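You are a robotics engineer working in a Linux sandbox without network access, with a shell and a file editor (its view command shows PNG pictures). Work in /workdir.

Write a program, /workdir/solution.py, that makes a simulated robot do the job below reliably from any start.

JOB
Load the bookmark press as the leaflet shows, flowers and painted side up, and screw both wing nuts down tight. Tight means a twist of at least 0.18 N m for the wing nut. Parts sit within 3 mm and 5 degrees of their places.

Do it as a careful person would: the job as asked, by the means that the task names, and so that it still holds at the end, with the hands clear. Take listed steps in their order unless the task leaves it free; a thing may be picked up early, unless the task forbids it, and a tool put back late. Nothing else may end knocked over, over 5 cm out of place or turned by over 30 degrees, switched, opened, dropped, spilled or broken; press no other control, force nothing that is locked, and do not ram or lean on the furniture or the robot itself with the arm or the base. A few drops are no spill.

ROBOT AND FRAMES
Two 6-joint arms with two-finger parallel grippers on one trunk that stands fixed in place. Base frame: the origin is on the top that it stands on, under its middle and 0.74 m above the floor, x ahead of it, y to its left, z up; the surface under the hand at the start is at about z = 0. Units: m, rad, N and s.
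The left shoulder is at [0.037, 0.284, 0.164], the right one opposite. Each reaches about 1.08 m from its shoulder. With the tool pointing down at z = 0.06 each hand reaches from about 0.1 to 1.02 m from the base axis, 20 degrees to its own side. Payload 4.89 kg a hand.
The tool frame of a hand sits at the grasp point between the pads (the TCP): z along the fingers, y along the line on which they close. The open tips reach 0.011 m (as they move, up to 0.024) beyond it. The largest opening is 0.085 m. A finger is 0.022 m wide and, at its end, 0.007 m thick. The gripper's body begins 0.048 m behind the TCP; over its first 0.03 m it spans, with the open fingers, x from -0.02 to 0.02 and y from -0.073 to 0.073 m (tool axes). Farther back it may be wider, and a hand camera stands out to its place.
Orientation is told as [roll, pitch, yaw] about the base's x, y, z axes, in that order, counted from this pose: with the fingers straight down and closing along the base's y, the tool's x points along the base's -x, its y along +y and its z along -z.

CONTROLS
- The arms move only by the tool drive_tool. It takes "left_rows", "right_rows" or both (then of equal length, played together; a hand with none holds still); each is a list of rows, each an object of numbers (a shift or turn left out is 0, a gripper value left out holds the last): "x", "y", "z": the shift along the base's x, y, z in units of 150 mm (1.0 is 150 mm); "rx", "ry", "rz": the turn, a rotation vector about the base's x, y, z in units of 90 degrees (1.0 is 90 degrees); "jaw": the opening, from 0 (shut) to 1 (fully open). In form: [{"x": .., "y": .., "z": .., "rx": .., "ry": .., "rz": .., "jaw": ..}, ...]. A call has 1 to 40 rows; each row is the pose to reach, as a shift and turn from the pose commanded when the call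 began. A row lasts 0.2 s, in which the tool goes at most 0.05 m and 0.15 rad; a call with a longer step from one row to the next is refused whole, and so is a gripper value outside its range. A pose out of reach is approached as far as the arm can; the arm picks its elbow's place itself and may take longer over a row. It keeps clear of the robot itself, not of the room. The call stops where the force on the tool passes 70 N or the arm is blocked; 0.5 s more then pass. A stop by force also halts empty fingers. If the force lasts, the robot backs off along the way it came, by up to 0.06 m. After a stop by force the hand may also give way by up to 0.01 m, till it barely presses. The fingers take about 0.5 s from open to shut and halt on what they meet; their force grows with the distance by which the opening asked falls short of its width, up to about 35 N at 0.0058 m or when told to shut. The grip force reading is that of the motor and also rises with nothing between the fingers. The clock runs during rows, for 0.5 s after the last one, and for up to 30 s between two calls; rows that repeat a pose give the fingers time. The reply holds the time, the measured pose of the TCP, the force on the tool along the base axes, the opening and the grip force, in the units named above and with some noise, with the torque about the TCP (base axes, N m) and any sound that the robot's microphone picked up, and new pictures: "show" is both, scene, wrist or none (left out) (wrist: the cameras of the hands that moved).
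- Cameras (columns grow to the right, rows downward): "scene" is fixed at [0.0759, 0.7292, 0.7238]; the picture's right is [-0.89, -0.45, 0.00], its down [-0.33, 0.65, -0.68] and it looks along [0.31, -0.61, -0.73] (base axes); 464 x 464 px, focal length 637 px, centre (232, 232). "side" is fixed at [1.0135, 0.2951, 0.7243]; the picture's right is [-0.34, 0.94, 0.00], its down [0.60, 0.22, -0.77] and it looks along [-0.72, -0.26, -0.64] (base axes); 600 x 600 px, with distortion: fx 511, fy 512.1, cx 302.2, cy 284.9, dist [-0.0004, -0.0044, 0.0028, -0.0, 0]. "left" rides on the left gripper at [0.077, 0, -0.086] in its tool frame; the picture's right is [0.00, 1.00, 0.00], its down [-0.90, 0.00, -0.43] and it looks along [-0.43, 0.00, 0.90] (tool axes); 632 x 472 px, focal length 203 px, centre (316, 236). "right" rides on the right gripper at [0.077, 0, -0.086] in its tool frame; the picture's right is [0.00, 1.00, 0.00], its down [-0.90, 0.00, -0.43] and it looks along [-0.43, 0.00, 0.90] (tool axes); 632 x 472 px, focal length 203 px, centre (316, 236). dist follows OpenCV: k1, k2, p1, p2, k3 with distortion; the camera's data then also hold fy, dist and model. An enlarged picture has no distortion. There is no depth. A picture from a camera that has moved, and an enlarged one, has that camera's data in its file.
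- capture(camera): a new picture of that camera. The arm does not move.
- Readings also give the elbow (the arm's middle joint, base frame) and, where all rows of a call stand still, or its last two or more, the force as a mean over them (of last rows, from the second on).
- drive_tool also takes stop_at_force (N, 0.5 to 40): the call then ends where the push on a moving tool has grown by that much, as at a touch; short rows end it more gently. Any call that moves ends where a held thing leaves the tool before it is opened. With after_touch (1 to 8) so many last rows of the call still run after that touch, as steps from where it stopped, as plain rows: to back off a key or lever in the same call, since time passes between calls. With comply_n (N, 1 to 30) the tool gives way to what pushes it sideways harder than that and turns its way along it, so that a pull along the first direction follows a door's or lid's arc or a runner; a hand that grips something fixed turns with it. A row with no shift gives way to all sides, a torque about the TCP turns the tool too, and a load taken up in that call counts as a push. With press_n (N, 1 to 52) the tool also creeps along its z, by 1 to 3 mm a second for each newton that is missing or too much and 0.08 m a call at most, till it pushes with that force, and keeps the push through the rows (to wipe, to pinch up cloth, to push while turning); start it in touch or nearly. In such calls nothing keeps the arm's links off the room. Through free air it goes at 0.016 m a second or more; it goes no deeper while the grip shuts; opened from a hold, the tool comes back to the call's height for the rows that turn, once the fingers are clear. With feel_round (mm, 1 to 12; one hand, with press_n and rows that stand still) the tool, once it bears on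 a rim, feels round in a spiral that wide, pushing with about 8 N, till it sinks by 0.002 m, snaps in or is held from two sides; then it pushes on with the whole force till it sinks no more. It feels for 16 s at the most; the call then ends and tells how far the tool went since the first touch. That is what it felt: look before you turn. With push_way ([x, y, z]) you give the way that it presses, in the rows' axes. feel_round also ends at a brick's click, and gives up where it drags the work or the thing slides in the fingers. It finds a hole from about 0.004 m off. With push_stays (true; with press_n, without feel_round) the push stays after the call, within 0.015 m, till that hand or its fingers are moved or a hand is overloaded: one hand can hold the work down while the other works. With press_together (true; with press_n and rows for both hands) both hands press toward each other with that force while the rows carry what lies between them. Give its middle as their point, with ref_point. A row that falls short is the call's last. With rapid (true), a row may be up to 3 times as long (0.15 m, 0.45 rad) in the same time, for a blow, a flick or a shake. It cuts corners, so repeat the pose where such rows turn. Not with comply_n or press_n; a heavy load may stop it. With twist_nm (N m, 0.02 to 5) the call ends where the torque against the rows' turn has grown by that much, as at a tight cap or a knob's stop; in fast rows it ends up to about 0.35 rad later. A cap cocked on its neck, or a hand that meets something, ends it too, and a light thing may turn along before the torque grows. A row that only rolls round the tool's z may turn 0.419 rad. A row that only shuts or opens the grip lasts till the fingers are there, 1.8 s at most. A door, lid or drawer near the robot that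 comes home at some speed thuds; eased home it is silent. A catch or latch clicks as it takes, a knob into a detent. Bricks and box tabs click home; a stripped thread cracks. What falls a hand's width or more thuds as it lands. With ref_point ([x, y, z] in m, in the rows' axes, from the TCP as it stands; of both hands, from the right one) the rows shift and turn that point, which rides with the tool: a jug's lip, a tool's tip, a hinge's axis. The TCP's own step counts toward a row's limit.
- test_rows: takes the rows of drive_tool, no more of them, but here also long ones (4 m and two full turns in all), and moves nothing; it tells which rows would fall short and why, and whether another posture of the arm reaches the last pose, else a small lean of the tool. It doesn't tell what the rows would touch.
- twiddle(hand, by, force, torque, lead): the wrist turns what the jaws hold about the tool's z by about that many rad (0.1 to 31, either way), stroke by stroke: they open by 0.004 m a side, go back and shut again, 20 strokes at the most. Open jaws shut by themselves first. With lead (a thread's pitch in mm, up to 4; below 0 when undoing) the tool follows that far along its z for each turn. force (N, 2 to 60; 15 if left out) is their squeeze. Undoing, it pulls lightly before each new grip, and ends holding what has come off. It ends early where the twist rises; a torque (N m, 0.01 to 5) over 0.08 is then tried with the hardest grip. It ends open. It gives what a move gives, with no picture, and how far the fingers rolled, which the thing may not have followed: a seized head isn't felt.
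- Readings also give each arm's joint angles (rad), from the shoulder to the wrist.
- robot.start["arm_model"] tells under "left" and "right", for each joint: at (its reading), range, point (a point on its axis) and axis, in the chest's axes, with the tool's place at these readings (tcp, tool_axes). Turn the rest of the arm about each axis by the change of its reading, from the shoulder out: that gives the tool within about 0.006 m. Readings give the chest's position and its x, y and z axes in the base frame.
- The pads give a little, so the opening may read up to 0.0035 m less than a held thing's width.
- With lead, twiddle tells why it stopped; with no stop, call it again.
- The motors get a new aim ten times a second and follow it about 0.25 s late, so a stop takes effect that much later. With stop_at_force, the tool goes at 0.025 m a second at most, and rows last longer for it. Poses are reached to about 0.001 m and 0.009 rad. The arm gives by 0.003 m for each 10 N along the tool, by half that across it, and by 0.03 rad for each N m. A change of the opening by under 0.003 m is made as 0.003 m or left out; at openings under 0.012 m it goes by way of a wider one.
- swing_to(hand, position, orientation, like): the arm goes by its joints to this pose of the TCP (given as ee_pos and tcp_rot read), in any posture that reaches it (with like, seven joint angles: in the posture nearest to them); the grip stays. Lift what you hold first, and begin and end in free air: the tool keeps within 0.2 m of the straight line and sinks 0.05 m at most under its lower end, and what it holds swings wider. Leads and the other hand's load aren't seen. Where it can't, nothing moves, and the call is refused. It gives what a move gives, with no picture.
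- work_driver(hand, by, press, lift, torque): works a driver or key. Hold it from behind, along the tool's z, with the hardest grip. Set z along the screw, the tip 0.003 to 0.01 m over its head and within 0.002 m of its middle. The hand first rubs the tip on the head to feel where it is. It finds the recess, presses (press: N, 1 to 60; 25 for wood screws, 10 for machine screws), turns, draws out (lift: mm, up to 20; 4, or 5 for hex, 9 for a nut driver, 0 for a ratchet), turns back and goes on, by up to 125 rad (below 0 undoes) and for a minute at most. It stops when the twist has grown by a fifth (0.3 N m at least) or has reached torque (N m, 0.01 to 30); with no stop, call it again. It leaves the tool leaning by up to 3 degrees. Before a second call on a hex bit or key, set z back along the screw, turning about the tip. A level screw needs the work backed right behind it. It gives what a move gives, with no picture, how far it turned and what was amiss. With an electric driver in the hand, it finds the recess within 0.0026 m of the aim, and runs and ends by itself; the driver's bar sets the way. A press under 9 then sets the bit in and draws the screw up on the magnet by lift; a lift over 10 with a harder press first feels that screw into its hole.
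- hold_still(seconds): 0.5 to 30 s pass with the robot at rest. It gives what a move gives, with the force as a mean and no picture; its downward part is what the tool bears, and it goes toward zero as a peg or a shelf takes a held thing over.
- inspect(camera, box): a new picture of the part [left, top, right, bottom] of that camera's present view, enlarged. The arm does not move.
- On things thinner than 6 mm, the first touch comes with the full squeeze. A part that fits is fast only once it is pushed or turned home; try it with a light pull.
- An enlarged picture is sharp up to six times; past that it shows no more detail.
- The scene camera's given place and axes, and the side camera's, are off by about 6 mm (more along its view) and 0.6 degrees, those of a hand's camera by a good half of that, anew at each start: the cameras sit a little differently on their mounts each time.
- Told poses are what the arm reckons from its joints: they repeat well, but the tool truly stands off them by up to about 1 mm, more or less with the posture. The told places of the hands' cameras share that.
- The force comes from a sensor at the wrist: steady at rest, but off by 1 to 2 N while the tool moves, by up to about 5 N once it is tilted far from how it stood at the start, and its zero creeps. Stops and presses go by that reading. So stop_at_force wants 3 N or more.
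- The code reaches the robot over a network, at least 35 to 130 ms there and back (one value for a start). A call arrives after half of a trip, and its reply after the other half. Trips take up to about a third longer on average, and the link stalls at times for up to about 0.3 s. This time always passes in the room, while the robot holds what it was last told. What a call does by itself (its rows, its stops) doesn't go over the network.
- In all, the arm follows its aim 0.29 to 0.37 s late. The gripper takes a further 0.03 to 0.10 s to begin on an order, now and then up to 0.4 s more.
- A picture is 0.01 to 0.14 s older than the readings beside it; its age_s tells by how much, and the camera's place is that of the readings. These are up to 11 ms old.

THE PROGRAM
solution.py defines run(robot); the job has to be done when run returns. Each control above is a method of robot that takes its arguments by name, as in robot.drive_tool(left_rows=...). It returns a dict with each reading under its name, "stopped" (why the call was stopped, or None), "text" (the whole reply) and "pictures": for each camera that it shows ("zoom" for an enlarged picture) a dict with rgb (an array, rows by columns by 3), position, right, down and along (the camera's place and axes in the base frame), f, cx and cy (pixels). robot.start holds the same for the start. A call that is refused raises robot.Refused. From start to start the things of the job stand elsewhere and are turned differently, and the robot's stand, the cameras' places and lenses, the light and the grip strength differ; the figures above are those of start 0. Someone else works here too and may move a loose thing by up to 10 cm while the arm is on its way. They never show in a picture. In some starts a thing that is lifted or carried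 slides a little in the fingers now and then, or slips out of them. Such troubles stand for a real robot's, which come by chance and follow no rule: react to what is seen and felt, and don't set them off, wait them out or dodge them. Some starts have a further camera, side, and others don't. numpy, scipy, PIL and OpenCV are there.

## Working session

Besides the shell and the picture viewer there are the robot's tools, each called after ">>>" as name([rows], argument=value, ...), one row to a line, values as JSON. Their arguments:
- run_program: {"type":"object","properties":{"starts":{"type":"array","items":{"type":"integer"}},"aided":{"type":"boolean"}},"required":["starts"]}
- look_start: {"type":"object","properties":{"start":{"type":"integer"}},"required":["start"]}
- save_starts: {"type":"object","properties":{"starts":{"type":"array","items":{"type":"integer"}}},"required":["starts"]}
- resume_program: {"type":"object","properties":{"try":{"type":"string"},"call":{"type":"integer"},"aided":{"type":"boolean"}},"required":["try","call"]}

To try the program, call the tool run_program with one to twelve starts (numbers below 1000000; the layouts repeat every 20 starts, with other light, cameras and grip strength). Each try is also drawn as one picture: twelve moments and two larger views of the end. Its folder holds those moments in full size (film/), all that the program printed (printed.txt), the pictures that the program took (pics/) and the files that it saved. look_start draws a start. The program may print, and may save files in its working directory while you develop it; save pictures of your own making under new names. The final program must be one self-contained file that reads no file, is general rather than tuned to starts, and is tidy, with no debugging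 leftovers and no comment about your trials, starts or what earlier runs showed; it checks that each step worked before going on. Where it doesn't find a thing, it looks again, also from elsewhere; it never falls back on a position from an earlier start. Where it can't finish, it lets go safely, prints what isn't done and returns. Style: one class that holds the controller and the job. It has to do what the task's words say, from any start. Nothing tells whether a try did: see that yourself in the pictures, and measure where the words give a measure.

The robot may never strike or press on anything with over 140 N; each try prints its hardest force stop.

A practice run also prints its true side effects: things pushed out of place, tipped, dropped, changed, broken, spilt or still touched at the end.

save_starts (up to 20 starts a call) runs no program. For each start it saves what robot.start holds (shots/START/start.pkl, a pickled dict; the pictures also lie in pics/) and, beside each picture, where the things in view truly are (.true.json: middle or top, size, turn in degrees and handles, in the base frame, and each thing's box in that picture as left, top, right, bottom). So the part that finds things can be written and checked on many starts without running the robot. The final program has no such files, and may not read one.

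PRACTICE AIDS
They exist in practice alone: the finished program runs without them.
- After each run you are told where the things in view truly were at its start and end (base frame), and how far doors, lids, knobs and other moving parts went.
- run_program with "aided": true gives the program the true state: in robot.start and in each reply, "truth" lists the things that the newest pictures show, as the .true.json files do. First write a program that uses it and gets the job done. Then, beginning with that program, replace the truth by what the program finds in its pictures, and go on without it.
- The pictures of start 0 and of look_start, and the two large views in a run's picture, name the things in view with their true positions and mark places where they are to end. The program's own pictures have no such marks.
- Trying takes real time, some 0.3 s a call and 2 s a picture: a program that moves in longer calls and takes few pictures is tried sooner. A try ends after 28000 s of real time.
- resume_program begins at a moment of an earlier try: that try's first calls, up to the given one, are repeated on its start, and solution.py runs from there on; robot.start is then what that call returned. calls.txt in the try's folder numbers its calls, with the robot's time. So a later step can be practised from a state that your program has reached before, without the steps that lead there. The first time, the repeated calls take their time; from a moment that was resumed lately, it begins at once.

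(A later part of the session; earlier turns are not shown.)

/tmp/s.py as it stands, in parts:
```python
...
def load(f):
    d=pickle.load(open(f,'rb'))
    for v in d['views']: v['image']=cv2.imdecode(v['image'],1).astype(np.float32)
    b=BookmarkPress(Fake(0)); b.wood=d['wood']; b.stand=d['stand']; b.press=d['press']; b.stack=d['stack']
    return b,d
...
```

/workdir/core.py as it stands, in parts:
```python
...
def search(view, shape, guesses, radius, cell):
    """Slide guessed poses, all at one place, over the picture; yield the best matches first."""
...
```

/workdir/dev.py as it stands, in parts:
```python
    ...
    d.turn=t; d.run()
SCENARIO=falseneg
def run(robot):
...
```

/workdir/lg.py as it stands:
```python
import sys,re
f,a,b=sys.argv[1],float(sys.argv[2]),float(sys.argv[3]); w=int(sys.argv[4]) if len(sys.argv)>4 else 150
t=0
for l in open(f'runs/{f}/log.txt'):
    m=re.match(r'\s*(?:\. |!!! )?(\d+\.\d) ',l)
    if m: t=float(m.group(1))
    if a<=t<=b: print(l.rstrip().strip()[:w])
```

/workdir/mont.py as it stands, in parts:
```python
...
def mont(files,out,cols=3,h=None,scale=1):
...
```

>>> run_program(starts=[315,317,323], aided=true)

```text
start 315: the program ran to its end; ended at 1150 s after 847 calls; force stops 0; side effects: none; picture: runs/049_start315/film.png
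truly, at the start (base frame, m): bookmark press base middle [0.273, 0.019, 0.031], turned 37.0 degrees; corrugated card middle [0.371, 0.247, 0.021], turned 2.0 degrees; pansy blotter middle [0.368, -0.319, 0.022], turned 4.0 degrees; corrugated card middle [0.362, -0.235, 0.021], turned 4.0 degrees; daisy blotter middle [0.365, 0.415, 0.022], turned 2.0 degrees; corrugated card middle [0.368, 0.331, 0.021], turned 2.0 degrees; painted press board middle [0.357, -0.152, 0.025], turned 4.0 degrees; wing nut middle [0.423, 0.473, 0.007], turned -22.0 degrees; wing nut middle [0.213, -0.34, 0.016], turned -10.0 degrees; bookmark press leaflet middle [0.597, 0.019, 0.133], turned -91.0 degrees; blotter rest board middle [0.329, -0.238, 0.01], turned -86.0 degrees; card rest board middle [0.335, 0.33, 0.01], turned -88.0 degrees
truly, at the end (base frame, m): bookmark press base middle [0.274, 0.016, 0.031], turned 35.0 degrees; corrugated card middle [0.274, 0.016, 0.031], turned 35.0 degrees; pansy blotter middle [0.274, 0.016, 0.026], turned 35.0 degrees; corrugated card middle [0.273, 0.016, 0.022], turned 35.0 degrees; daisy blotter middle [0.274, 0.017, 0.035], turned 35.0 degrees; corrugated card middle [0.274, 0.016, 0.04], turned 35.0 degrees; painted press board middle [0.274, 0.016, 0.048], turned 35.0 degrees; wing nut middle [0.21, -0.029, 0.063], turned -47.0 degrees; wing nut middle [0.338, 0.06, 0.063], turned 132.0 degrees; card rest board middle [0.335, 0.33, 0.01], turned -88.0 degrees
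The press is loaded and both wing nuts are tight.
549 start_thread: the wing nut did not go onto the

start 317: the program ran to its end; ended at 1123 s after 773 calls; force stops 0; side effects: none; picture: runs/049_start317/film.png
truly, at the start (base frame, m): bookmark press base middle [0.355, 0.067, 0.031], turned -75.0 degrees; corrugated card middle [0.349, 0.272, 0.021], turned 3.0 degrees; pansy blotter middle [0.323, -0.308, 0.022], turned -4.0 degrees; corrugated card middle [0.329, -0.224, 0.021], turned -4.0 degrees; daisy blotter middle [0.34, 0.44, 0.022], turned 3.0 degrees; corrugated card middle [0.345, 0.356, 0.021], turned 3.0 degrees; painted press board middle [0.335, -0.14, 0.025], turned -4.0 degrees; wing nut middle [0.246, 0.078, 0.007], turned 12.0 degrees; bookmark press leaflet middle [0.609, 0.025, 0.133], turned -91.0 degrees; card rest board middle [0.312, 0.354, 0.01], turned -87.0 degrees; brush washer plug middle [0.824, 0.2, 0.06], turned 90.0 degrees; pencil sharpener crank middle [0.937, -0.21, 0.119], turned to -0.0 degrees (shut 0.0, open 360.0); blotter rest board middle [0.296, -0.222, 0.01], turned -94.0 degrees; lid rest board middle [0.555, 0.15, -0.164], turned -90.0 degrees
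truly, at the end (base frame, m): bookmark press base middle [0.359, 0.066, 0.031], turned -78.0 degrees; corrugated card middle [0.358, 0.066, 0.04], turned -78.0 degrees; pansy blotter middle [0.359, 0.066, 0.026], turned -78.0 degrees; corrugated card middle [0.358, 0.066, 0.022], turned -78.0 degrees; daisy blotter middle [0.359, 0.066, 0.035], turned -78.0 degrees; corrugated card middle [0.358, 0.066, 0.031], turned -78.0 degrees; painted press board middle [0.359, 0.066, 0.048], turned -78.0 degrees; wing nut middle [0.376, -0.011, 0.063], turned -44.0 degrees; wing nut middle [0.342, 0.142, 0.063], turned -47.0 degrees
truly, parts that move: pencil sharpener crank turns from 0 (shut) to 360 (open) degrees: -0 at the start, -0 to -0 on the way, -0 at the end
The press is loaded and both wing nuts are tight.

start 323: the program ran to its end; ended at 1072 s after 773 calls; force stops 0; side effects: none; picture: runs/049_start323/film.png
truly, at the start (base frame, m): bookmark press base middle [0.352, 0.046, 0.031], turned 134.0 degrees; corrugated card middle [0.337, 0.251, 0.021], turned 0.0 degrees; pansy blotter middle [0.379, -0.305, 0.022], turned 15.0 degrees; corrugated card middle [0.357, -0.224, 0.021], turned 15.0 degrees; daisy blotter middle [0.336, 0.419, 0.022], turned 0.0 degrees; corrugated card middle [0.336, 0.335, 0.021], turned 0.0 degrees; painted press board middle [0.335, -0.143, 0.025], turned 15.0 degrees; wing nut middle [0.171, 0.272, 0.016], turned -18.0 degrees; wing nut middle [0.162, -0.167, 0.016], turned -58.0 degrees; bookmark press leaflet middle [0.61, 0.073, 0.133], turned -89.0 degrees; pencil sharpener crank middle [0.937, -0.21, 0.119], turned to -0.0 degrees (shut 0.0, open 360.0); card rest board middle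 [0.303, 0.335, 0.01], turned -90.0 degrees; brush washer plug middle [0.824, 0.2, 0.06], turned 90.0 degrees; paint tube middle [0.94, -0.07, 0.064], turned 80.0 degrees; bud vase middle [0.85, 0.0, 0.067], turned 0.0 degrees; lantern base middle [0.632, -0.36, -0.163], turned -90.0 degrees
truly, at the end (base frame, m): bookmark press base middle [0.354, 0.046, 0.031], turned 132.0 degrees; corrugated card middle [0.355, 0.047, 0.031], turned -48.0 degrees; pansy blotter middle [0.355, 0.047, 0.026], turned -48.0 degrees; corrugated card middle [0.354, 0.046, 0.022], turned -48.0 degrees; daisy blotter middle [0.355, 0.046, 0.035], turned -48.0 degrees; corrugated card middle [0.355, 0.046, 0.04], turned -48.0 degrees; painted press board middle [0.355, 0.046, 0.048], turned -48.0 degrees; wing nut middle [0.407, -0.011, 0.063], turned -50.0 degrees; wing nut middle [0.302, 0.104, 0.063], turned -43.0 degrees
truly, parts that move: pencil sharpener crank turns from 0 (shut) to 360 (open) degrees: -0 at the start, -0 to -0 on the way, -0 at the end
The press is loaded and both wing nuts are tight.
471 see_held_nut: the wing nut is not seen in the
```

```bash
cd /workdir && python3 st.py 049; python3 lg.py 049_start315 440 600 200 | head -90
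```

```text
049_start315 |l dz0.0(-0.7,-0.1) dz-2.6(-0.3,-0.4) ok-3.1 ok-2.6 dz0.0(0.3,-0.6) dz-0.4(-0.9,-0.2) |l dz-2.7(-0.4,-0.5) ok-3.2 |l dz-2.9(0.4,0.5) ok-3.3 ok-2.8 dz-2.7(-0.2,0.1) ok-3.1
049_start317 |l dz-2.6(0.1,-0.0) ok-3.6 ok-3.1 dz-2.7(0.3,0.7) ok-3.2 |l dz-2.8(0.1,-0.4) ok-3.2 ok-2.8 dz-2.8(-0.2,-0.2) ok-3.3
049_start323 |r dz-2.7(-0.2,-0.1) ok-3.7 ok-2.9 dz-3.3(-0.2,-0.3) ok-3.7 |r dz-3.2(-0.4,-0.0) ok-3.8 ok-3.5 dz-3.4(-0.2,0.3) ok-3.9
. 456.5 {'stop_at_force': 3} row 13 (left hand): F by as muc [0.2144, -0.3475, 0.032] 1.393 F [-0.6, -0.2, 1.2] Mz 0.03 w 0.0401 []
HOLD 0.0317 36.9 4.3
-> best_nut  ([214.9 -340.3 102.5 h-7.4 t90.3] 0.6781) [0.68, 0.66, 0.5, 0.45]
-> see_held_nut  [-7.0 0.3 16.7 h-92.8 t89.6] [0.68, 0.66, 0.5, 0.45]
-> take_nut  (left [-7.0 0.3 16.7 h-92.8 t89.6])
460.8 set_down left [-7.0 0.3 16.7 h-92.8 t89.6]
. 469.7 {'stop_at_force': 3} row 13 (left hand): F by as muc [0.3711, 0.4149, 0.0326] 0.0 F [-3.3, -1.7, 4.7] Mz -0.22 w 0.0317 []
472.5 find_nut
472.5 examine [0.3581 0.4154 0.017 ] ((0 0) (180 0) (30 0) (30 -19) (30 19) (30 -40))
TRUTH wing nut (0.361, 0.416, 0.018) -107.0 0
see_board [0.69, 0.69, 0.28, 0.26] ['[335.3 330.3 -0.0 h2.0 t0.0]', '[329.2 -236.8 -0.0 h3.6 t0.0]']
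-> best_nut  ([361.1 416.2 18.1 h74.0 t0.6] 0.5438) [0.54, 0.54, 0.54, 0.54]
-> examine  ([361.1 416.2 18.1 h74.0 t0.6] 0.5438)
-> find_nut  [361.1 416.2 18.0 h74.0 t0.6]
483.2 take_nut [361.1 416.2 18.0 h74.0 t0.6]
pinches 36 [(-96, 179), (-96, 179), (-66, 179), (-66, 179)] roll 1
-> best_nut  ([361.0 416.3 18.1 h73.9 t0.7] 0.6477) [0.65, 0.65]
. 498.1 {'stop_at_force': 3}  [0.3609, 0.4162, 0.0402] -0.28 F [0.0, 0.1, 0.5] Mz 0.02 w 0.0401 []
HOLD 0.0319 37.7 4.0
-> best_nut  ([360.7 416.4 98.5 h73.5 t0.3] 0.6687) [0.67, 0.66, 0.38, 0.37]
-> see_held_nut  [0.3 -0.0 21.9 h90.5 t179.8] [0.67, 0.66, 0.38, 0.37]
-> take_nut  (left [0.3 -0.0 21.9 h90.5 t179.8])
502.1 start_thread left [0.3 -0.0 21.9 h90.5 t179.8]
-> stroke_start  1.658
-> best_nut  ([335.4 66.9 108.1 h-175.7 t1.0] 0.6419) [0.64, 0.64, 0.38, 0.34]
-> see_held_nut  [0.3 -0.0 22.0 h90.4 t179.1] [0.64, 0.64, 0.38, 0.34]
-> see_bolt  [0.3354 0.0666 0.063 ] [0.63, 0.63, 0.44]
. 513.2 {'stop_at_force': 3} row 8 (left hand): F by as much [0.3354, 0.0676, 0.094] 1.654 F [-0.3, 0.0, 0.8] Mz 0.01 w 0.0319 []
-> best_nut  ([335.1 66.8 208.1 h-175.0 t0.5] 0.6506) [0.65, 0.65, 0.45, 0.34]
-> see_held_nut  [0.3 -0.1 21.9 h90.2 t179.3] [0.65, 0.65, 0.45, 0.34]
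-> see_press  True [0.45, 0.45, 0.45, 0.29] [274.5 17.6 0.0 h35.9 t0.0]
-> best_nut  ([338.1 62.5 108.4 h-175.0 t1.0] 0.6328) [0.63, 0.63, 0.43, 0.37]
-> see_held_nut  [0.2 -0.0 22.0 h90.2 t179.1] [0.63, 0.63, 0.43, 0.37]
-> see_bolt  [0.3352 0.0659 0.063 ] [0.61, 0.46, 0.29]
. 524.9 {'stop_at_force': 3} row 10 (left hand): F by as muc [0.3356, 0.0664, 0.0914] 1.663 F [-0.7, 0.5, 0.4] Mz 0.01 w 0.0319 []
. 529.2 {'press_n': 3, 'twist_nm': 0.12, 'ref_point': [-9.835160567640594e-05, -0.0001589511762871995, -0.022007757423412242]}  [0.336, 0.0658, 0.0909] -1.482 F [1.6, 1.7, 0.1] Mz 0.03 w 0.0319 []
. 533.1 {'press_n': 3, 'twist_nm': 0.12, 'ref_point': [4.724544073966323e-05, 0.00024239475586511163, -0.02200716560516591]}  [0.3356, 0.0659, 0.0914] 1.66 F [1.1, -0.9, 3.6] Mz 0.02 w 0.0319 []
TRUTH bookmark press base (0.273, 0.02, 0.031) 37.0 0
TRUTH daisy blotter (0.272, 0.021, 0.035) 37.0 0
TRUTH corrugated card (0.273, 0.02, 0.04) 37.0 0
TRUTH painted press board (0.273, 0.02, 0.048) 37.0 0
-> best_nut  ([336.5 63.4 107.3 h-175.0 t1.2] 0.6363) [0.64, 0.64, 0.45, 0.34]
-> see_held_nut  [0.3 -0.1 22.0 h90.1 t179.0] [0.64, 0.64, 0.45, 0.34]
-> see_bolt  [0.3363 0.061  0.063 ] [0.54, 0.48, 0.28]
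. 541.1 {'stop_at_force': 3} row 7 (left hand): F by as much [0.3368, 0.061, 0.094] 1.66 F [-0.2, 0.1, 0.7] Mz 0.01 w 0.0319 []
-> best_nut  ([337.9 62.9 108.4 h-175.4 t1.0] 0.6433) [0.64, 0.64, 0.44, 0.38]
-> see_held_nut  [0.2 -0.1 22.1 h90.0 t178.9] [0.64, 0.64, 0.44, 0.38]
-> see_bolt  [0.3352 0.0664 0.063 ] [0.65, 0.5, 0.27]
. 549.3 {'stop_at_force': 3} row 8 (left hand): F by as much [0.3352, 0.0675, 0.0937] 1.653 F [-0.2, -0.7, 0.4] Mz 0.01 w 0.0319 []
!!! 549.3 start_thread the wing nut did not go onto the bolt
549.3 put_back left
. 559.4 {'stop_at_force': 3} row 25 (left hand): F by as muc [0.3612, 0.4164, 0.0405] -0.281 F [-0.1, 0.1, 0.6] Mz 0.02 w 0.0319 []
563.1 fasten
563.1 find_nut
563.1 examine [0.3613 0.4165 0.017 ] ((0 0) (180 0) (30 0) (30 -19) (30 19) (30 -40))
see_board [0.69, 0.69, 0.27, 0.29] ['[335.6 330.4 -0.0 h2.0 t0.0]', '[329.2 -236.8 -0.0 h3.6 t0.0]']
-> best_nut  ([361.5 416.4 17.9 h73.8 t0.6] 0.5569) [0.56, 0.55, 0.55, 0.55]
-> examine  ([361.5 416.4 17.9 h73.8 t0.6] 0.5569)
-> find_nut  [361.5 416.4 18.0 h73.8 t0.6]
571.5 take_nut [361.5 416.4 18.0 h73.8 t0.6]
pinches 36 [(-96, 179), (-96, 179), (-66, 179), (-66, 179)] roll 0
-> best_nut  ([362.0 416.1 18.1 h73.4 t0.2] 0.5917) [0.59, 0.58]
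. 587.1 {'stop_at_force': 3}  [0.3619, 0.4163, 0.0408] 2.859 F [-0.4, -0.2, -0.1] Mz 0.0 w 0.0396 []
HOLD 0.0319 38.0 4.0
-> best_nut  ([362.0 415.9 97.6 h73.7 t0.1] 0.6263) [0.63, 0.62, 0.41, 0.37]
-> see_held_nut  [0.6 -0.0 22.4 h-90.1 t179.7] [0.63, 0.62, 0.41, 0.37]
-> take_nut  (left [0.6 -0.0 22.4 h-90.1 t179.7])
591.1 start_thread left [0.6 -0.0 22.4 h-90.1 t179.7]
-> stroke_start  1.658
-> best_nut  ([337.5 62.7 107.3 h5.0 t1.1] 0.6441) [0.64, 0.64, 0.42, 0.36]
-> see_held_nut  [0.6 -0.1 22.5 h-90.1 t179.0] [0.64, 0.64, 0.42, 0.36]
-> see_bolt  [0.3351 0.0662 0.063 ] [0.63, 0.44, 0.34]
```

```bash
cd /workdir && sed -i 's/^SCENARIO=falseneg/SCENARIO=None/' dev.py && cp core.py v/core_050.py && cp core.py solution.py && awk 'length>120' solution.py; python3 -m pyflakes solution.py 2>/dev/null; wc solution.py
```

```text
 1582 10445 85225 solution.py
```

>>> run_program(starts=[400,401,402,403,404,405,406,407,408,409])

```text
start 400: the program ran to its end; ended at 1120 s after 776 calls; force stops 0; side effects: none; picture: runs/050_start400/film.png
truly, at the start (base frame, m): bookmark press base middle [0.322, 0.044, 0.031], turned 18.0 degrees; corrugated card middle [0.337, 0.252, 0.021], turned -7.0 degrees; pansy blotter middle [0.345, -0.341, 0.022], turned -2.0 degrees; corrugated card middle [0.349, -0.257, 0.021], turned -2.0 degrees; daisy blotter middle [0.358, 0.419, 0.022], turned -7.0 degrees; corrugated card middle [0.348, 0.335, 0.021], turned -7.0 degrees; painted press board middle [0.352, -0.173, 0.025], turned -2.0 degrees; wing nut middle [0.48, 0.139, 0.007], turned -33.0 degrees; wing nut middle [0.472, -0.039, 0.007], turned -117.0 degrees; bookmark press leaflet middle [0.614, 0.014, 0.133], turned -91.0 degrees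; pencil sharpener crank middle [0.937, -0.21, 0.119], turned to -0.0 degrees (shut 0.0, open 360.0); card rest board middle [0.315, 0.34, 0.01], turned -97.0 degrees; brush washer cord middle [0.863, 0.195, 0.009]
truly, at the end (base frame, m): bookmark press base middle [0.319, 0.044, 0.031], turned 17.0 degrees; corrugated card middle [0.32, 0.044, 0.031], turned 17.0 degrees; pansy blotter middle [0.319, 0.045, 0.026], turned 17.0 degrees; corrugated card middle [0.319, 0.045, 0.022], turned 17.0 degrees; daisy blotter middle [0.32, 0.045, 0.035], turned 17.0 degrees; corrugated card middle [0.319, 0.044, 0.04], turned 17.0 degrees; painted press board middle [0.319, 0.045, 0.048], turned 17.0 degrees; wing nut middle [0.244, 0.022, 0.063], turned -45.0 degrees; wing nut middle [0.394, 0.067, 0.063], turned -47.0 degrees; card rest board middle [0.315, 0.34, 0.01], turned -97.0 degrees
truly, parts that move: pencil sharpener crank turns from 0 (shut) to 360 (open) degrees: -0 at the start, -0 to -0 on the way, -0 at the end
The press is loaded and both wing nuts are tight.

start 401: the program ran to its end; ended at 1620 s after 1168 calls; force stops 0; side effects: none; picture: runs/050_start401/film.png
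truly, at the start (base frame, m): bookmark press base middle [0.302, 0.061, 0.031], turned -112.0 degrees; corrugated card middle [0.313, 0.275, 0.021], turned 0.0 degrees; pansy blotter middle [0.334, -0.338, 0.022], turned 4.0 degrees; corrugated card middle [0.329, -0.254, 0.021], turned 4.0 degrees; daisy blotter middle [0.314, 0.443, 0.022], turned 0.0 degrees; corrugated card middle [0.314, 0.359, 0.021], turned 0.0 degrees; painted press board middle [0.324, -0.17, 0.025], turned 4.0 degrees; wing nut middle [0.102, 0.225, 0.007], turned -131.0 degrees; wing nut middle [0.37, -0.081, 0.007], turned 98.0 degrees; bookmark press leaflet middle [0.563, 0.036, 0.133], turned -88.0 degrees; blotter rest board middle [0.296, -0.256, 0.01], turned -86.0 degrees; pencil sharpener crank middle [0.887, -0.21, 0.119], turned to -0.0 degrees (shut 0.0, open 360.0); bud vase middle [0.8, 0.0, 0.067], turned 0.0 degrees; brush washer plug middle [0.774, 0.2, 0.06], turned 90.0 degrees; paint tube middle [0.89, -0.07, 0.064], turned 80.0 degrees; card rest board middle [0.281, 0.359, 0.01], turned -90.0 degrees
truly, at the end (base frame, m): bookmark press base middle [0.302, 0.062, 0.031], turned -113.0 degrees; corrugated card middle [0.302, 0.061, 0.04], turned 67.0 degrees; pansy blotter middle [0.302, 0.062, 0.026], turned 66.0 degrees; corrugated card middle [0.303, 0.062, 0.022], turned 67.0 degrees; daisy blotter middle [0.302, 0.061, 0.035], turned 67.0 degrees; corrugated card middle [0.302, 0.061, 0.031], turned 67.0 degrees; painted press board middle [0.302, 0.062, 0.048], turned 67.0 degrees; wing nut middle [0.333, 0.133, 0.063], turned -44.0 degrees; wing nut middle [0.272, -0.01, 0.063], turned 137.0 degrees
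truly, parts that move: pencil sharpener crank turns from 0 (shut) to 360 (open) degrees: -0 at the start, -0 to -0 on the way, -0 at the end
The press is loaded and both wing nuts are tight.

start 402: the program ran to its end; ended at 1073 s after 737 calls; force stops 0; side effects: none; picture: runs/050_start402/film.png
truly, at the start (base frame, m): bookmark press base middle [0.371, 0.034, 0.031], turned 104.0 degrees; corrugated card middle [0.349, 0.265, 0.021], turned -1.0 degrees; pansy blotter middle [0.388, -0.319, 0.022], turned 0.0 degrees; corrugated card middle [0.388, -0.235, 0.021], turned 0.0 degrees; daisy blotter middle [0.353, 0.433, 0.022], turned -1.0 degrees; corrugated card middle [0.351, 0.349, 0.021], turned -1.0 degrees; painted press board middle [0.388, -0.151, 0.025], turned 0.0 degrees; wing nut middle [0.396, 0.192, 0.007], turned -10.0 degrees; wing nut middle [0.193, -0.153, 0.007], turned -105.0 degrees; bookmark press leaflet middle [0.608, 0.044, 0.133], turned -90.0 degrees; blotter rest board middle [0.355, -0.235, 0.01], turned -90.0 degrees; card rest board middle [0.318, 0.35, 0.01], turned -91.0 degrees; bud vase middle [0.85, 0.0, 0.067], turned 0.0 degrees
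truly, at the end (base frame, m): bookmark press base middle [0.373, 0.034, 0.031], turned 104.0 degrees; corrugated card middle [0.372, 0.035, 0.04], turned -76.0 degrees; pansy blotter middle [0.373, 0.035, 0.026], turned -76.0 degrees; corrugated card middle [0.374, 0.035, 0.022], turned -76.0 degrees; daisy blotter middle [0.373, 0.035, 0.035], turned -76.0 degrees; corrugated card middle [0.373, 0.034, 0.031], turned -76.0 degrees; painted press board middle [0.374, 0.035, 0.048], turned -76.0 degrees; wing nut middle [0.354, 0.11, 0.063], turned -47.0 degrees; wing nut middle [0.392, -0.041, 0.063], turned -40.0 degrees; card rest board middle [0.318, 0.35, 0.01], turned -91.0 degrees
The press is loaded and both wing nuts are tight.

start 403: the program ran to its end; ended at 1415 s after 1005 calls; force stops 0; side effects: none; picture: runs/050_start403/film.png
truly, at the start (base frame, m): bookmark press base middle [0.352, 0.046, 0.031], turned 134.0 degrees; corrugated card middle [0.337, 0.251, 0.021], turned 0.0 degrees; pansy blotter middle [0.379, -0.305, 0.022], turned 15.0 degrees; corrugated card middle [0.357, -0.224, 0.021], turned 15.0 degrees; daisy blotter middle [0.336, 0.419, 0.022], turned 0.0 degrees; corrugated card middle [0.336, 0.335, 0.021], turned 0.0 degrees; painted press board middle [0.335, -0.143, 0.025], turned 15.0 degrees; wing nut middle [0.171, 0.272, 0.016], turned -18.0 degrees; wing nut middle [0.162, -0.167, 0.016], turned -58.0 degrees; bookmark press leaflet middle [0.61, 0.073, 0.133], turned -89.0 degrees; card rest board middle [0.303, 0.335, 0.01], turned -90.0 degrees; pencil sharpener crank middle [0.937, -0.21, 0.119], turned to -0.0 degrees (shut 0.0, open 360.0); pencil sharpener shavings tray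 middle [0.876, -0.21, 0.021], slid to 0.0 (shut 0.0, open 0.055); blotter rest board middle [0.325, -0.233, 0.01], turned -75.0 degrees; bud vase middle [0.85, 0.0, 0.067], turned 0.0 degrees
truly, at the end (base frame, m): bookmark press base middle [0.354, 0.047, 0.031], turned 134.0 degrees; corrugated card middle [0.354, 0.046, 0.031], turned -46.0 degrees; pansy blotter middle [0.354, 0.046, 0.026], turned -46.0 degrees; corrugated card middle [0.354, 0.046, 0.022], turned -46.0 degrees; daisy blotter middle [0.354, 0.046, 0.035], turned -46.0 degrees; corrugated card middle [0.354, 0.047, 0.04], turned -46.0 degrees; painted press board middle [0.354, 0.047, 0.048], turned -46.0 degrees; wing nut middle [0.408, -0.01, 0.063], turned 132.0 degrees; wing nut middle [0.3, 0.103, 0.063], turned 137.0 degrees
truly, parts that move: pencil sharpener crank turns from 0 (shut) to 360 (open) degrees: -0 at the start, -0 to -0 on the way, -0 at the end; pencil sharpener shavings tray slides from 0 (shut) to 55 (open) mm: 0 at the start, 0 to 0 on the way, 0 at the end
The press is loaded and both wing nuts are tight.

start 404: the program ran to its end; ended at 1114 s after 752 calls; force stops 0; side effects: none; picture: runs/050_start404/film.png
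truly, at the start (base frame, m): bookmark press base middle [0.368, 0.092, 0.031], turned -54.0 degrees; corrugated card middle [0.388, 0.251, 0.021], turned 0.0 degrees; pansy blotter middle [0.373, -0.318, 0.022], turned -3.0 degrees; corrugated card middle [0.378, -0.234, 0.021], turned -3.0 degrees; daisy blotter middle [0.388, 0.419, 0.022], turned 0.0 degrees; corrugated card middle [0.388, 0.335, 0.021], turned 0.0 degrees; painted press board middle [0.384, -0.15, 0.025], turned -3.0 degrees; wing nut middle [0.171, 0.224, 0.007], turned 10.0 degrees; wing nut middle [0.163, -0.176, 0.007], turned -170.0 degrees; bookmark press leaflet middle [0.607, 0.05, 0.133], turned -90.0 degrees; pencil sharpener crank middle [0.937, -0.21, 0.119], turned to -0.0 degrees (shut 0.0, open 360.0); card rest board middle [0.355, 0.335, 0.01], turned -90.0 degrees; brush washer plug middle [0.824, 0.2, 0.06], turned 90.0 degrees; blotter rest board middle [0.346, -0.232, 0.01], turned -93.0 degrees
truly, at the end (base frame, m): bookmark press base middle [0.367, 0.091, 0.031], turned -55.0 degrees; corrugated card middle [0.367, 0.091, 0.031], turned -55.0 degrees; pansy blotter middle [0.367, 0.092, 0.026], turned -55.0 degrees; corrugated card middle [0.367, 0.091, 0.022], turned -55.0 degrees; daisy blotter middle [0.367, 0.091, 0.035], turned -55.0 degrees; corrugated card middle [0.367, 0.091, 0.04], turned -55.0 degrees; painted press board middle [0.367, 0.092, 0.048], turned -55.0 degrees; wing nut middle [0.322, 0.155, 0.063], turned -44.0 degrees; wing nut middle [0.411, 0.027, 0.063], turned -45.0 degrees; card rest board middle [0.355, 0.335, 0.01], turned -90.0 degrees
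truly, parts that move: pencil sharpener crank turns from 0 (shut) to 360 (open) degrees: -0 at the start, -0 to -0 on the way, -0 at the end
The press is loaded and both wing nuts are tight.

start 405: the program ran to its end; ended at 1322 s after 873 calls; force stops 0; side effects: none; picture: runs/050_start405/film.png
truly, at the start (base frame, m): bookmark press base middle [0.29, 0.061, 0.031], turned 159.0 degrees; corrugated card middle [0.371, 0.235, 0.021], turned 9.0 degrees; pansy blotter middle [0.375, -0.327, 0.022], turned 4.0 degrees; corrugated card middle [0.369, -0.243, 0.021], turned 4.0 degrees; daisy blotter middle [0.344, 0.401, 0.022], turned 9.0 degrees; corrugated card middle [0.358, 0.318, 0.021], turned 9.0 degrees; painted press board middle [0.362, -0.159, 0.025], turned 4.0 degrees; wing nut middle [0.384, 0.487, 0.007], turned 83.0 degrees; wing nut middle [0.219, -0.128, 0.011], turned 8.0 degrees; bookmark press leaflet middle [0.616, 0.008, 0.133], turned -91.0 degrees; brush washer plug middle [0.824, 0.2, 0.06], turned 90.0 degrees; pencil sharpener crank middle [0.937, -0.21, 0.119], turned to -0.0 degrees (shut 0.0, open 360.0); card rest board middle [0.325, 0.313, 0.01], turned -81.0 degrees; blotter rest board middle [0.336, -0.246, 0.01], turned -86.0 degrees
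truly, at the end (base frame, m): bookmark press base middle [0.29, 0.06, 0.031], turned 159.0 degrees; corrugated card middle [0.29, 0.06, 0.031], turned -21.0 degrees; pansy blotter middle [0.29, 0.06, 0.026], turned -21.0 degrees; corrugated card middle [0.289, 0.059, 0.022], turned -21.0 degrees; daisy blotter middle [0.29, 0.059, 0.035], turned -21.0 degrees; corrugated card middle [0.29, 0.059, 0.04], turned -21.0 degrees; painted press board middle [0.29, 0.06, 0.048], turned -21.0 degrees; wing nut middle [0.218, 0.088, 0.063], turned -41.0 degrees; wing nut middle [0.363, 0.031, 0.063], turned -46.0 degrees; card rest board middle [0.325, 0.313, 0.01], turned -81.0 degrees
truly, parts that move: pencil sharpener crank turns from 0 (shut) to 360 (open) degrees: -0 at the start, -0 to -0 on the way, -0 at the end
The press is loaded and both wing nuts are tight.

start 406: the program ran to its end; ended at 1082 s after 805 calls; force stops 0; side effects: none; picture: runs/050_start406/film.png
truly, at the start (base frame, m): bookmark press base middle [0.324, -0.051, 0.031], turned 126.0 degrees; corrugated card middle [0.313, 0.173, 0.021], turned 1.0 degrees; pansy blotter middle [0.338, -0.419, 0.022], turned 0.0 degrees; corrugated card middle [0.338, -0.335, 0.021], turned 0.0 degrees; daisy blotter middle [0.311, 0.341, 0.022], turned 1.0 degrees; corrugated card middle [0.312, 0.257, 0.021], turned 1.0 degrees; painted press board middle [0.338, -0.251, 0.025], turned 0.0 degrees; wing nut middle [0.182, 0.004, 0.007], turned -53.0 degrees; wing nut middle [0.142, -0.227, 0.007], turned -46.0 degrees; bookmark press leaflet middle [0.569, -0.049, 0.133], turned -91.0 degrees; brush washer plug middle [0.774, 0.1, 0.06], turned 90.0 degrees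; blotter rest board middle [0.305, -0.335, 0.01], turned -90.0 degrees; bud vase middle [0.8, -0.1, 0.067], turned 0.0 degrees; brush washer cord middle [0.813, 0.095, 0.009]; brush washer bowl middle [0.91, 0.102, 0.083], turned 90.0 degrees; pencil sharpener crank middle [0.887, -0.31, 0.119], turned to -0.0 degrees (shut 0.0, open 360.0)
truly, at the end (base frame, m): bookmark press base middle [0.325, -0.052, 0.031], turned 125.0 degrees; corrugated card middle [0.324, -0.052, 0.031], turned -55.0 degrees; pansy blotter middle [0.324, -0.052, 0.026], turned -55.0 degrees; corrugated card middle [0.325, -0.052, 0.022], turned -55.0 degrees; daisy blotter middle [0.324, -0.052, 0.035], turned -55.0 degrees; corrugated card middle [0.324, -0.052, 0.04], turned -55.0 degrees; painted press board middle [0.324, -0.052, 0.048], turned -55.0 degrees; wing nut middle [0.369, -0.115, 0.063], turned -52.0 degrees; wing nut middle [0.28, 0.012, 0.063], turned 125.0 degrees
truly, parts that move: pencil sharpener crank turns from 0 (shut) to 360 (open) degrees: -0 at the start, -0 to -0 on the way, -0 at the end
The press is loaded and both wing nuts are tight.

start 407: the program ran to its end; ended at 1091 s after 744 calls; force stops 0; side effects: none; picture: runs/050_start407/film.png
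truly, at the start (base frame, m): bookmark press base middle [0.32, -0.042, 0.031], turned 108.0 degrees; corrugated card middle [0.375, 0.163, 0.021], turned -2.0 degrees; pansy blotter middle [0.366, -0.421, 0.022], turned -1.0 degrees; corrugated card middle [0.367, -0.337, 0.021], turned -1.0 degrees; daisy blotter middle [0.381, 0.331, 0.022], turned -2.0 degrees; corrugated card middle [0.378, 0.247, 0.021], turned -2.0 degrees; painted press board middle [0.369, -0.253, 0.025], turned -1.0 degrees; wing nut middle [0.24, 0.141, 0.015], turned 166.0 degrees; wing nut middle [0.315, -0.179, 0.007], turned -7.0 degrees; bookmark press leaflet middle [0.607, -0.07, 0.133], turned -89.0 degrees; pencil sharpener crank middle [0.937, -0.31, 0.119], turned to -0.0 degrees (shut 0.0, open 360.0); bud vase middle [0.85, -0.1, 0.067], turned 0.0 degrees; brush washer bowl middle [0.96, 0.102, 0.083], turned 90.0 degrees; brush washer scrub mat middle [0.96, 0.1, 0.057], turned to -0.0 degrees (shut 0.0, open 360.0); blotter rest board middle [0.334, -0.336, 0.01], turned -91.0 degrees; brush washer middle [0.979, 0.1, 0.026], turned 90.0 degrees
truly, at the end (base frame, m): bookmark press base middle [0.321, -0.042, 0.031], turned 108.0 degrees; corrugated card middle [0.321, -0.042, 0.031], turned -72.0 degrees; pansy blotter middle [0.321, -0.042, 0.026], turned -72.0 degrees; corrugated card middle [0.321, -0.042, 0.022], turned -72.0 degrees; daisy blotter middle [0.321, -0.042, 0.035], turned -72.0 degrees; corrugated card middle [0.321, -0.042, 0.04], turned -72.0 degrees; painted press board middle [0.322, -0.042, 0.048], turned -72.0 degrees; wing nut middle [0.297, 0.032, 0.063], turned -46.0 degrees; wing nut middle [0.345, -0.116, 0.063], turned -52.0 degrees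; blotter rest board middle [0.334, -0.336, 0.01], turned -91.0 degrees
truly, parts that move: pencil sharpener crank turns from 0 (shut) to 360 (open) degrees: -0 at the start, -0 to -0 on the way, -0 at the end; brush washer scrub mat turns from 0 (shut) to 360 (open) degrees: -0 at the start, -0 to -0 on the way, -0 at the end
The press is loaded and both wing nuts are tight.

start 408: the program ran to its end; ended at 1110 s after 828 calls; force stops 0; side effects: none; picture: runs/050_start408/film.png
truly, at the start (base frame, m): bookmark press base middle [0.261, -0.128, 0.031], turned -155.0 degrees; corrugated card middle [0.332, 0.104, 0.021], turned 6.0 degrees; pansy blotter middle [0.317, -0.481, 0.022], turned -6.0 degrees; corrugated card middle [0.325, -0.397, 0.021], turned -6.0 degrees; daisy blotter middle [0.316, 0.271, 0.022], turned 6.0 degrees; corrugated card middle [0.324, 0.187, 0.021], turned 6.0 degrees; painted press board middle [0.333, -0.313, 0.025], turned -6.0 degrees; wing nut middle [0.361, 0.004, 0.007], turned -10.0 degrees; wing nut middle [0.196, -0.42, 0.016], turned -82.0 degrees; bookmark press leaflet middle [0.568, -0.1, 0.133], turned -91.0 degrees; card rest board middle [0.291, 0.184, 0.01], turned -84.0 degrees
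truly, at the end (base frame, m): bookmark press base middle [0.261, -0.127, 0.031], turned -157.0 degrees; corrugated card middle [0.26, -0.127, 0.031], turned 23.0 degrees; pansy blotter middle [0.261, -0.127, 0.026], turned 23.0 degrees; corrugated card middle [0.261, -0.127, 0.022], turned 23.0 degrees; daisy blotter middle [0.261, -0.127, 0.035], turned 23.0 degrees; corrugated card middle [0.26, -0.127, 0.04], turned 23.0 degrees; painted press board middle [0.26, -0.127, 0.048], turned 23.0 degrees; wing nut middle [0.333, -0.097, 0.063], turned 129.0 degrees; wing nut middle [0.189, -0.157, 0.063], turned -63.0 degrees
truly, parts that move: pencil sharpener shavings tray slides from 0 (shut) to 55 (open) mm: 0 at the start, 0 to 0 on the way, 0 at the end
The press is loaded and both wing nuts are tight.

start 409: the program ran to its end; ended at 1424 s after 1004 calls; force stops 0; side effects: none; picture: runs/050_start409/film.png
truly, at the start (base frame, m): bookmark press base middle [0.27, -0.071, 0.031], turned -2.0 degrees; corrugated card middle [0.33, 0.154, 0.021], turned 2.0 degrees; pansy blotter middle [0.338, -0.419, 0.022], turned 0.0 degrees; corrugated card middle [0.338, -0.335, 0.021], turned 0.0 degrees; daisy blotter middle [0.325, 0.322, 0.022], turned 2.0 degrees; corrugated card middle [0.327, 0.238, 0.021], turned 2.0 degrees; painted press board middle [0.338, -0.251, 0.025], turned 0.0 degrees; wing nut middle [0.115, 0.159, 0.007], turned 87.0 degrees; wing nut middle [0.386, -0.481, 0.007], turned -144.0 degrees; bookmark press leaflet middle [0.557, -0.05, 0.133], turned -90.0 degrees; blotter rest board middle [0.305, -0.335, 0.01], turned -90.0 degrees; card rest board middle [0.294, 0.237, 0.01], turned -88.0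 degrees
truly, at the end (base frame, m): bookmark press base middle [0.27, -0.069, 0.031], turned -4.0 degrees; corrugated card middle [0.271, -0.069, 0.031], turned -4.0 degrees; pansy blotter middle [0.271, -0.069, 0.026], turned -4.0 degrees; corrugated card middle [0.271, -0.068, 0.022], turned -4.0 degrees; daisy blotter middle [0.271, -0.069, 0.035], turned -4.0 degrees; corrugated card middle [0.271, -0.068, 0.04], turned -4.0 degrees; painted press board middle [0.271, -0.069, 0.048], turned -5.0 degrees; wing nut middle [0.192, -0.063, 0.063], turned -51.0 degrees; wing nut middle [0.348, -0.075, 0.063], turned -53.0 degrees
The press is loaded and both wing nuts are tight.
```

View /workdir/runs/050_start401/film.png

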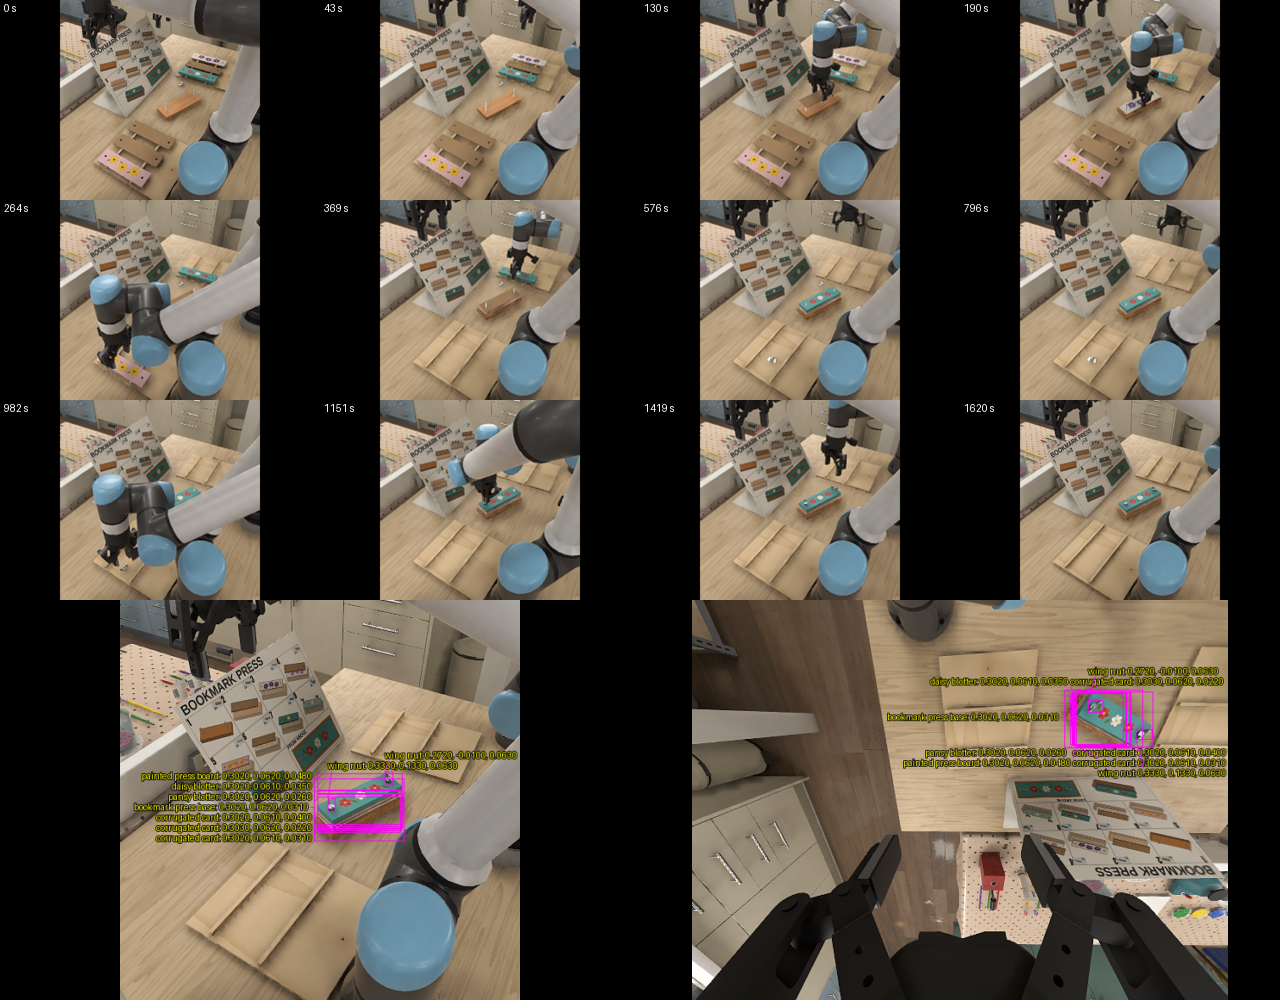

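```bash
cd /workdir && ls runs/050_start401 runs/050_start401/film; ls runs/050_start401/pics | wc -l; ls runs/050_start401/pics | head -8; head -30 runs/050_start401/calls.txt | cut -c1-200; cat mont.py; df -h . | tail -1
```

```text
runs/050_start401:
calls.txt
film
film.png
pics
printed.txt
solution.py

runs/050_start401/film:
00_0s.png
01_43s.png
02_130s.png
03_190s.png
04_264s.png
05_369s.png
06_576s.png
07_796s.png
08_982s.png
09_1151s.png
10_1419s.png
11_1620s.png
626
000_left.json
000_left.png
000_right.json
000_right.png
000_scene.json
000_scene.png
000_side.json
000_side.png
1 1.2 s drive_tool
2 2.7 s drive_tool
3 2.8 s test_rows
4 5.3 s drive_tool
5 6.5 s drive_tool
6 6.6 s test_rows
7 8.7 s drive_tool
8 8.8 s capture
9 9.0 s test_rows
10 10.7 s drive_tool
11 10.8 s capture
12 10.9 s test_rows
13 14.8 s drive_tool
14 14.9 s capture
15 15.1 s test_rows
16 21.8 s drive_tool
17 21.9 s capture
18 22.1 s test_rows
19 23.8 s drive_tool
20 23.9 s capture
21 24.0 s test_rows
22 27.9 s drive_tool
23 28.0 s capture
24 28.3 s test_rows
25 32.2 s drive_tool
26 32.3 s capture
27 32.6 s test_rows
28 36.5 s drive_tool
29 37.7 s drive_tool
30 37.8 s test_rows
import cv2,sys,numpy as np
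def mont(files,out,cols=3,h=None,scale=1):
    ims=[cv2.imread(f) if isinstance(f,str) else f for f in files]
    if h: ims=[cv2.resize(i,(int(i.shape[1]*h/i.shape[0]),h),interpolation=cv2.INTER_AREA if h<i.shape[0] else cv2.INTER_CUBIC) for i in ims]
    H=max(i.shape[0] for i in ims);W=max(i.shape[1] for i in ims)
    rows=(len(ims)+cols-1)//cols
    M=np.zeros((rows*H,cols*W,3),np.uint8)
    for k,i in enumerate(ims):
        M[k//cols*H:k//cols*H+i.shape[0],k%cols*W:k%cols*W+i.shape[1]]=i
    cv2.imwrite(out,M)
if __name__=='__main__':
    mont(sys.argv[4:],sys.argv[1],int(sys.argv[2]),int(sys.argv[3]) or None)
/dev/vda        252G   14G   68G  18% /
```

```bash
cd /workdir && cat runs/050_start401/pics/000_left.json | head -c 600; echo; ls runs/050_start401/pics | sed -n 9,20p; cat > faces.py <<'EOF'
import sys,glob,json,cv2,numpy as np,re
from mont import mont
# usage: faces.py out run:x,y,yaw ...
tiles=[]
for a in sys.argv[2:]:
    run,rest=a.split(':'); x,y,yaw=map(float,rest.split(',')); yaw=np.radians(yaw)
    u,v=np.meshgrid(np.linspace(-0.115,0.115,300),np.linspace(0.045,-0.045,117))
    best={}
    for f in sorted(glob.glob(f'runs/{run}/pics/*.png'),key=lambda f:int(f.split('/')[-1].split('_')[0])):
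        if not re.search(r'_(left|right)\.png',f): continue
        try: c=json.load(open(f[:-4]+'.json'))
        except: continue
        c=c.get('camera',c) if isinstance(c.get('camera'),dict) else c
        im=None
        for name,z in (('pansy',0.029),('daisy',0.038),('paint',0.054)):
            P=np.stack([x+u*np.cos(yaw)-v*np.sin(yaw),y+u*np.sin(yaw)+v*np.cos(yaw),z+0*u],-1)-c['position']
            d=P@c['along']
            if d.min()<0.05 or d.mean()>0.4: continue
            px=(P@c['right']/d*c['f']+c['cx']).astype('f4'); py=(P@c['down']/d*c['f']+c['cy']).astype('f4')
            if px.min()<0 or px.max()>632 or py.min()<0 or py.max()>472: continue
            if im is None: im=cv2.imread(f)
            t=cv2.remap(im,px,py,cv2.INTER_LINEAR); h=cv2.cvtColor(t,cv2.COLOR_BGR2HSV)[25:92,30:270].astype(int)
            H,S,V=h[...,0],h[...,1],h[...,2]
            s={'pansy':np.mean((H>120)&(H<155)&(S>70)&(V>30)),'daisy':np.mean((H>19)&(H<32)&(S>170)&(V>90)),'paint':np.mean((H>75)&(H<100)&(S>70))}[name]
            if s>{'pansy':0.05,'daisy':0.04,'paint':0.35}[name]: best[name]=(t,f.split('/')[-1])
    for name in ('pansy','daisy','paint'):
        t,f=best.get(name,(np.zeros((117,300,3),np.uint8),'none')); t=t.copy()
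        cv2.putText(t,run[-3:]+' '+f[:-4],(2,12),0,0.4,(0,0,255),1); tiles.append(t)
mont(tiles,sys.argv[1],3)
EOF
python3 faces.py faces050.png 050_start400:0.321,0.044,18 050_start401:0.302,0.061,-112 050_start402:0.372,0.034,104 050_start403:0.353,0.046,134 050_start404:0.368,0.092,-54 050_start405:0.29,0.061,159 050_start406:0.324,-0.051,126 050_start407:0.32,-0.042,108 050_start408:0.261,-0.128,-155 050_start409:0.27,-0.07,-2
```

```text
{"position": [0.4278, 0.2466, 0.4332], "right": [0.0, 1.0, 0.0003], "down": [0.9025, -0.0002, 0.4308], "along": [0.4308, 0.0002, -0.9025], "f": 203.2, "cx": 316.0, "cy": 236.0, "age_s": 0.033}
009_left.json
009_left.png
013_left.json
013_left.png
016_left.json
016_left.png
020_left.json
020_left.png
023_left.json
023_left.png
027_left.json
027_left.png
```

View /workdir/faces050.png

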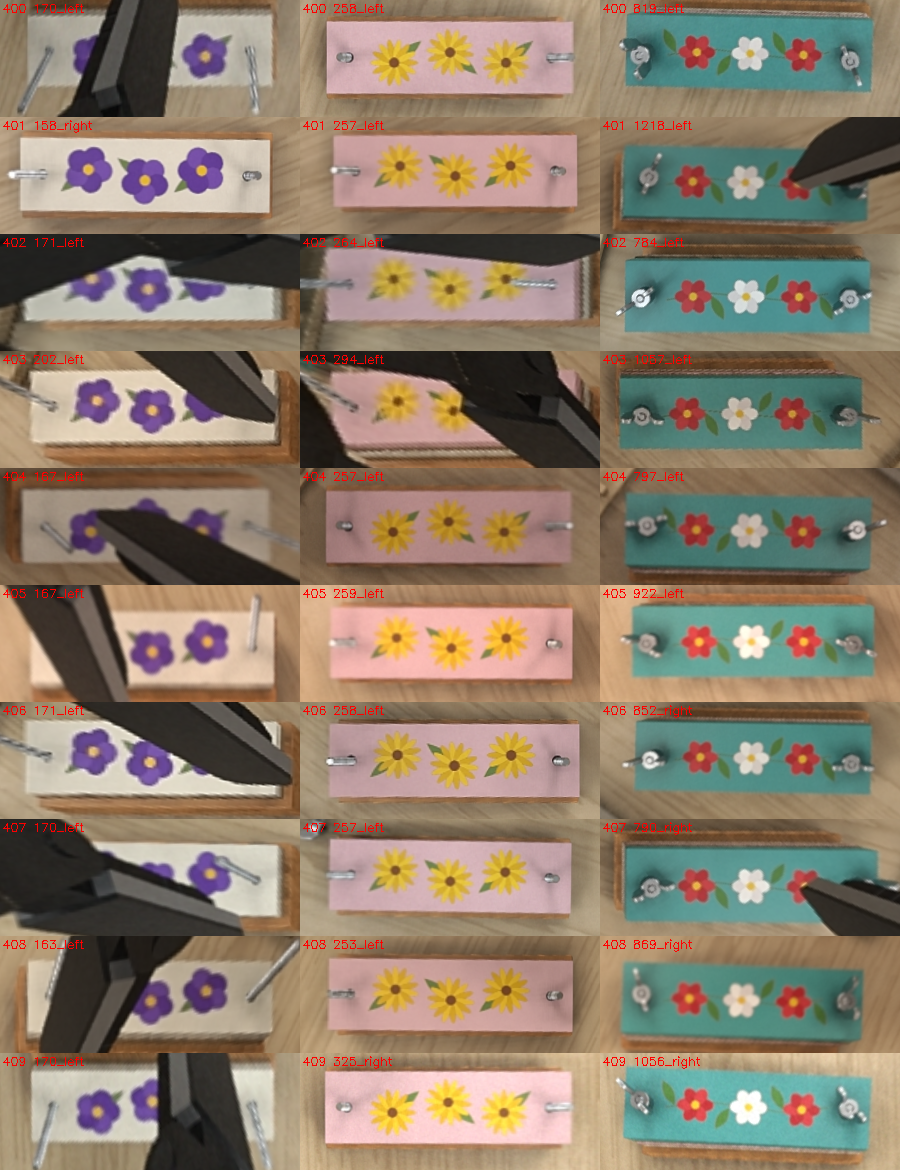

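```bash
cd /workdir && cat core.py dev.py > solution.py && tail -9 solution.py | head -2
```

```text
        return r
    d.turn=t; d.run()
```

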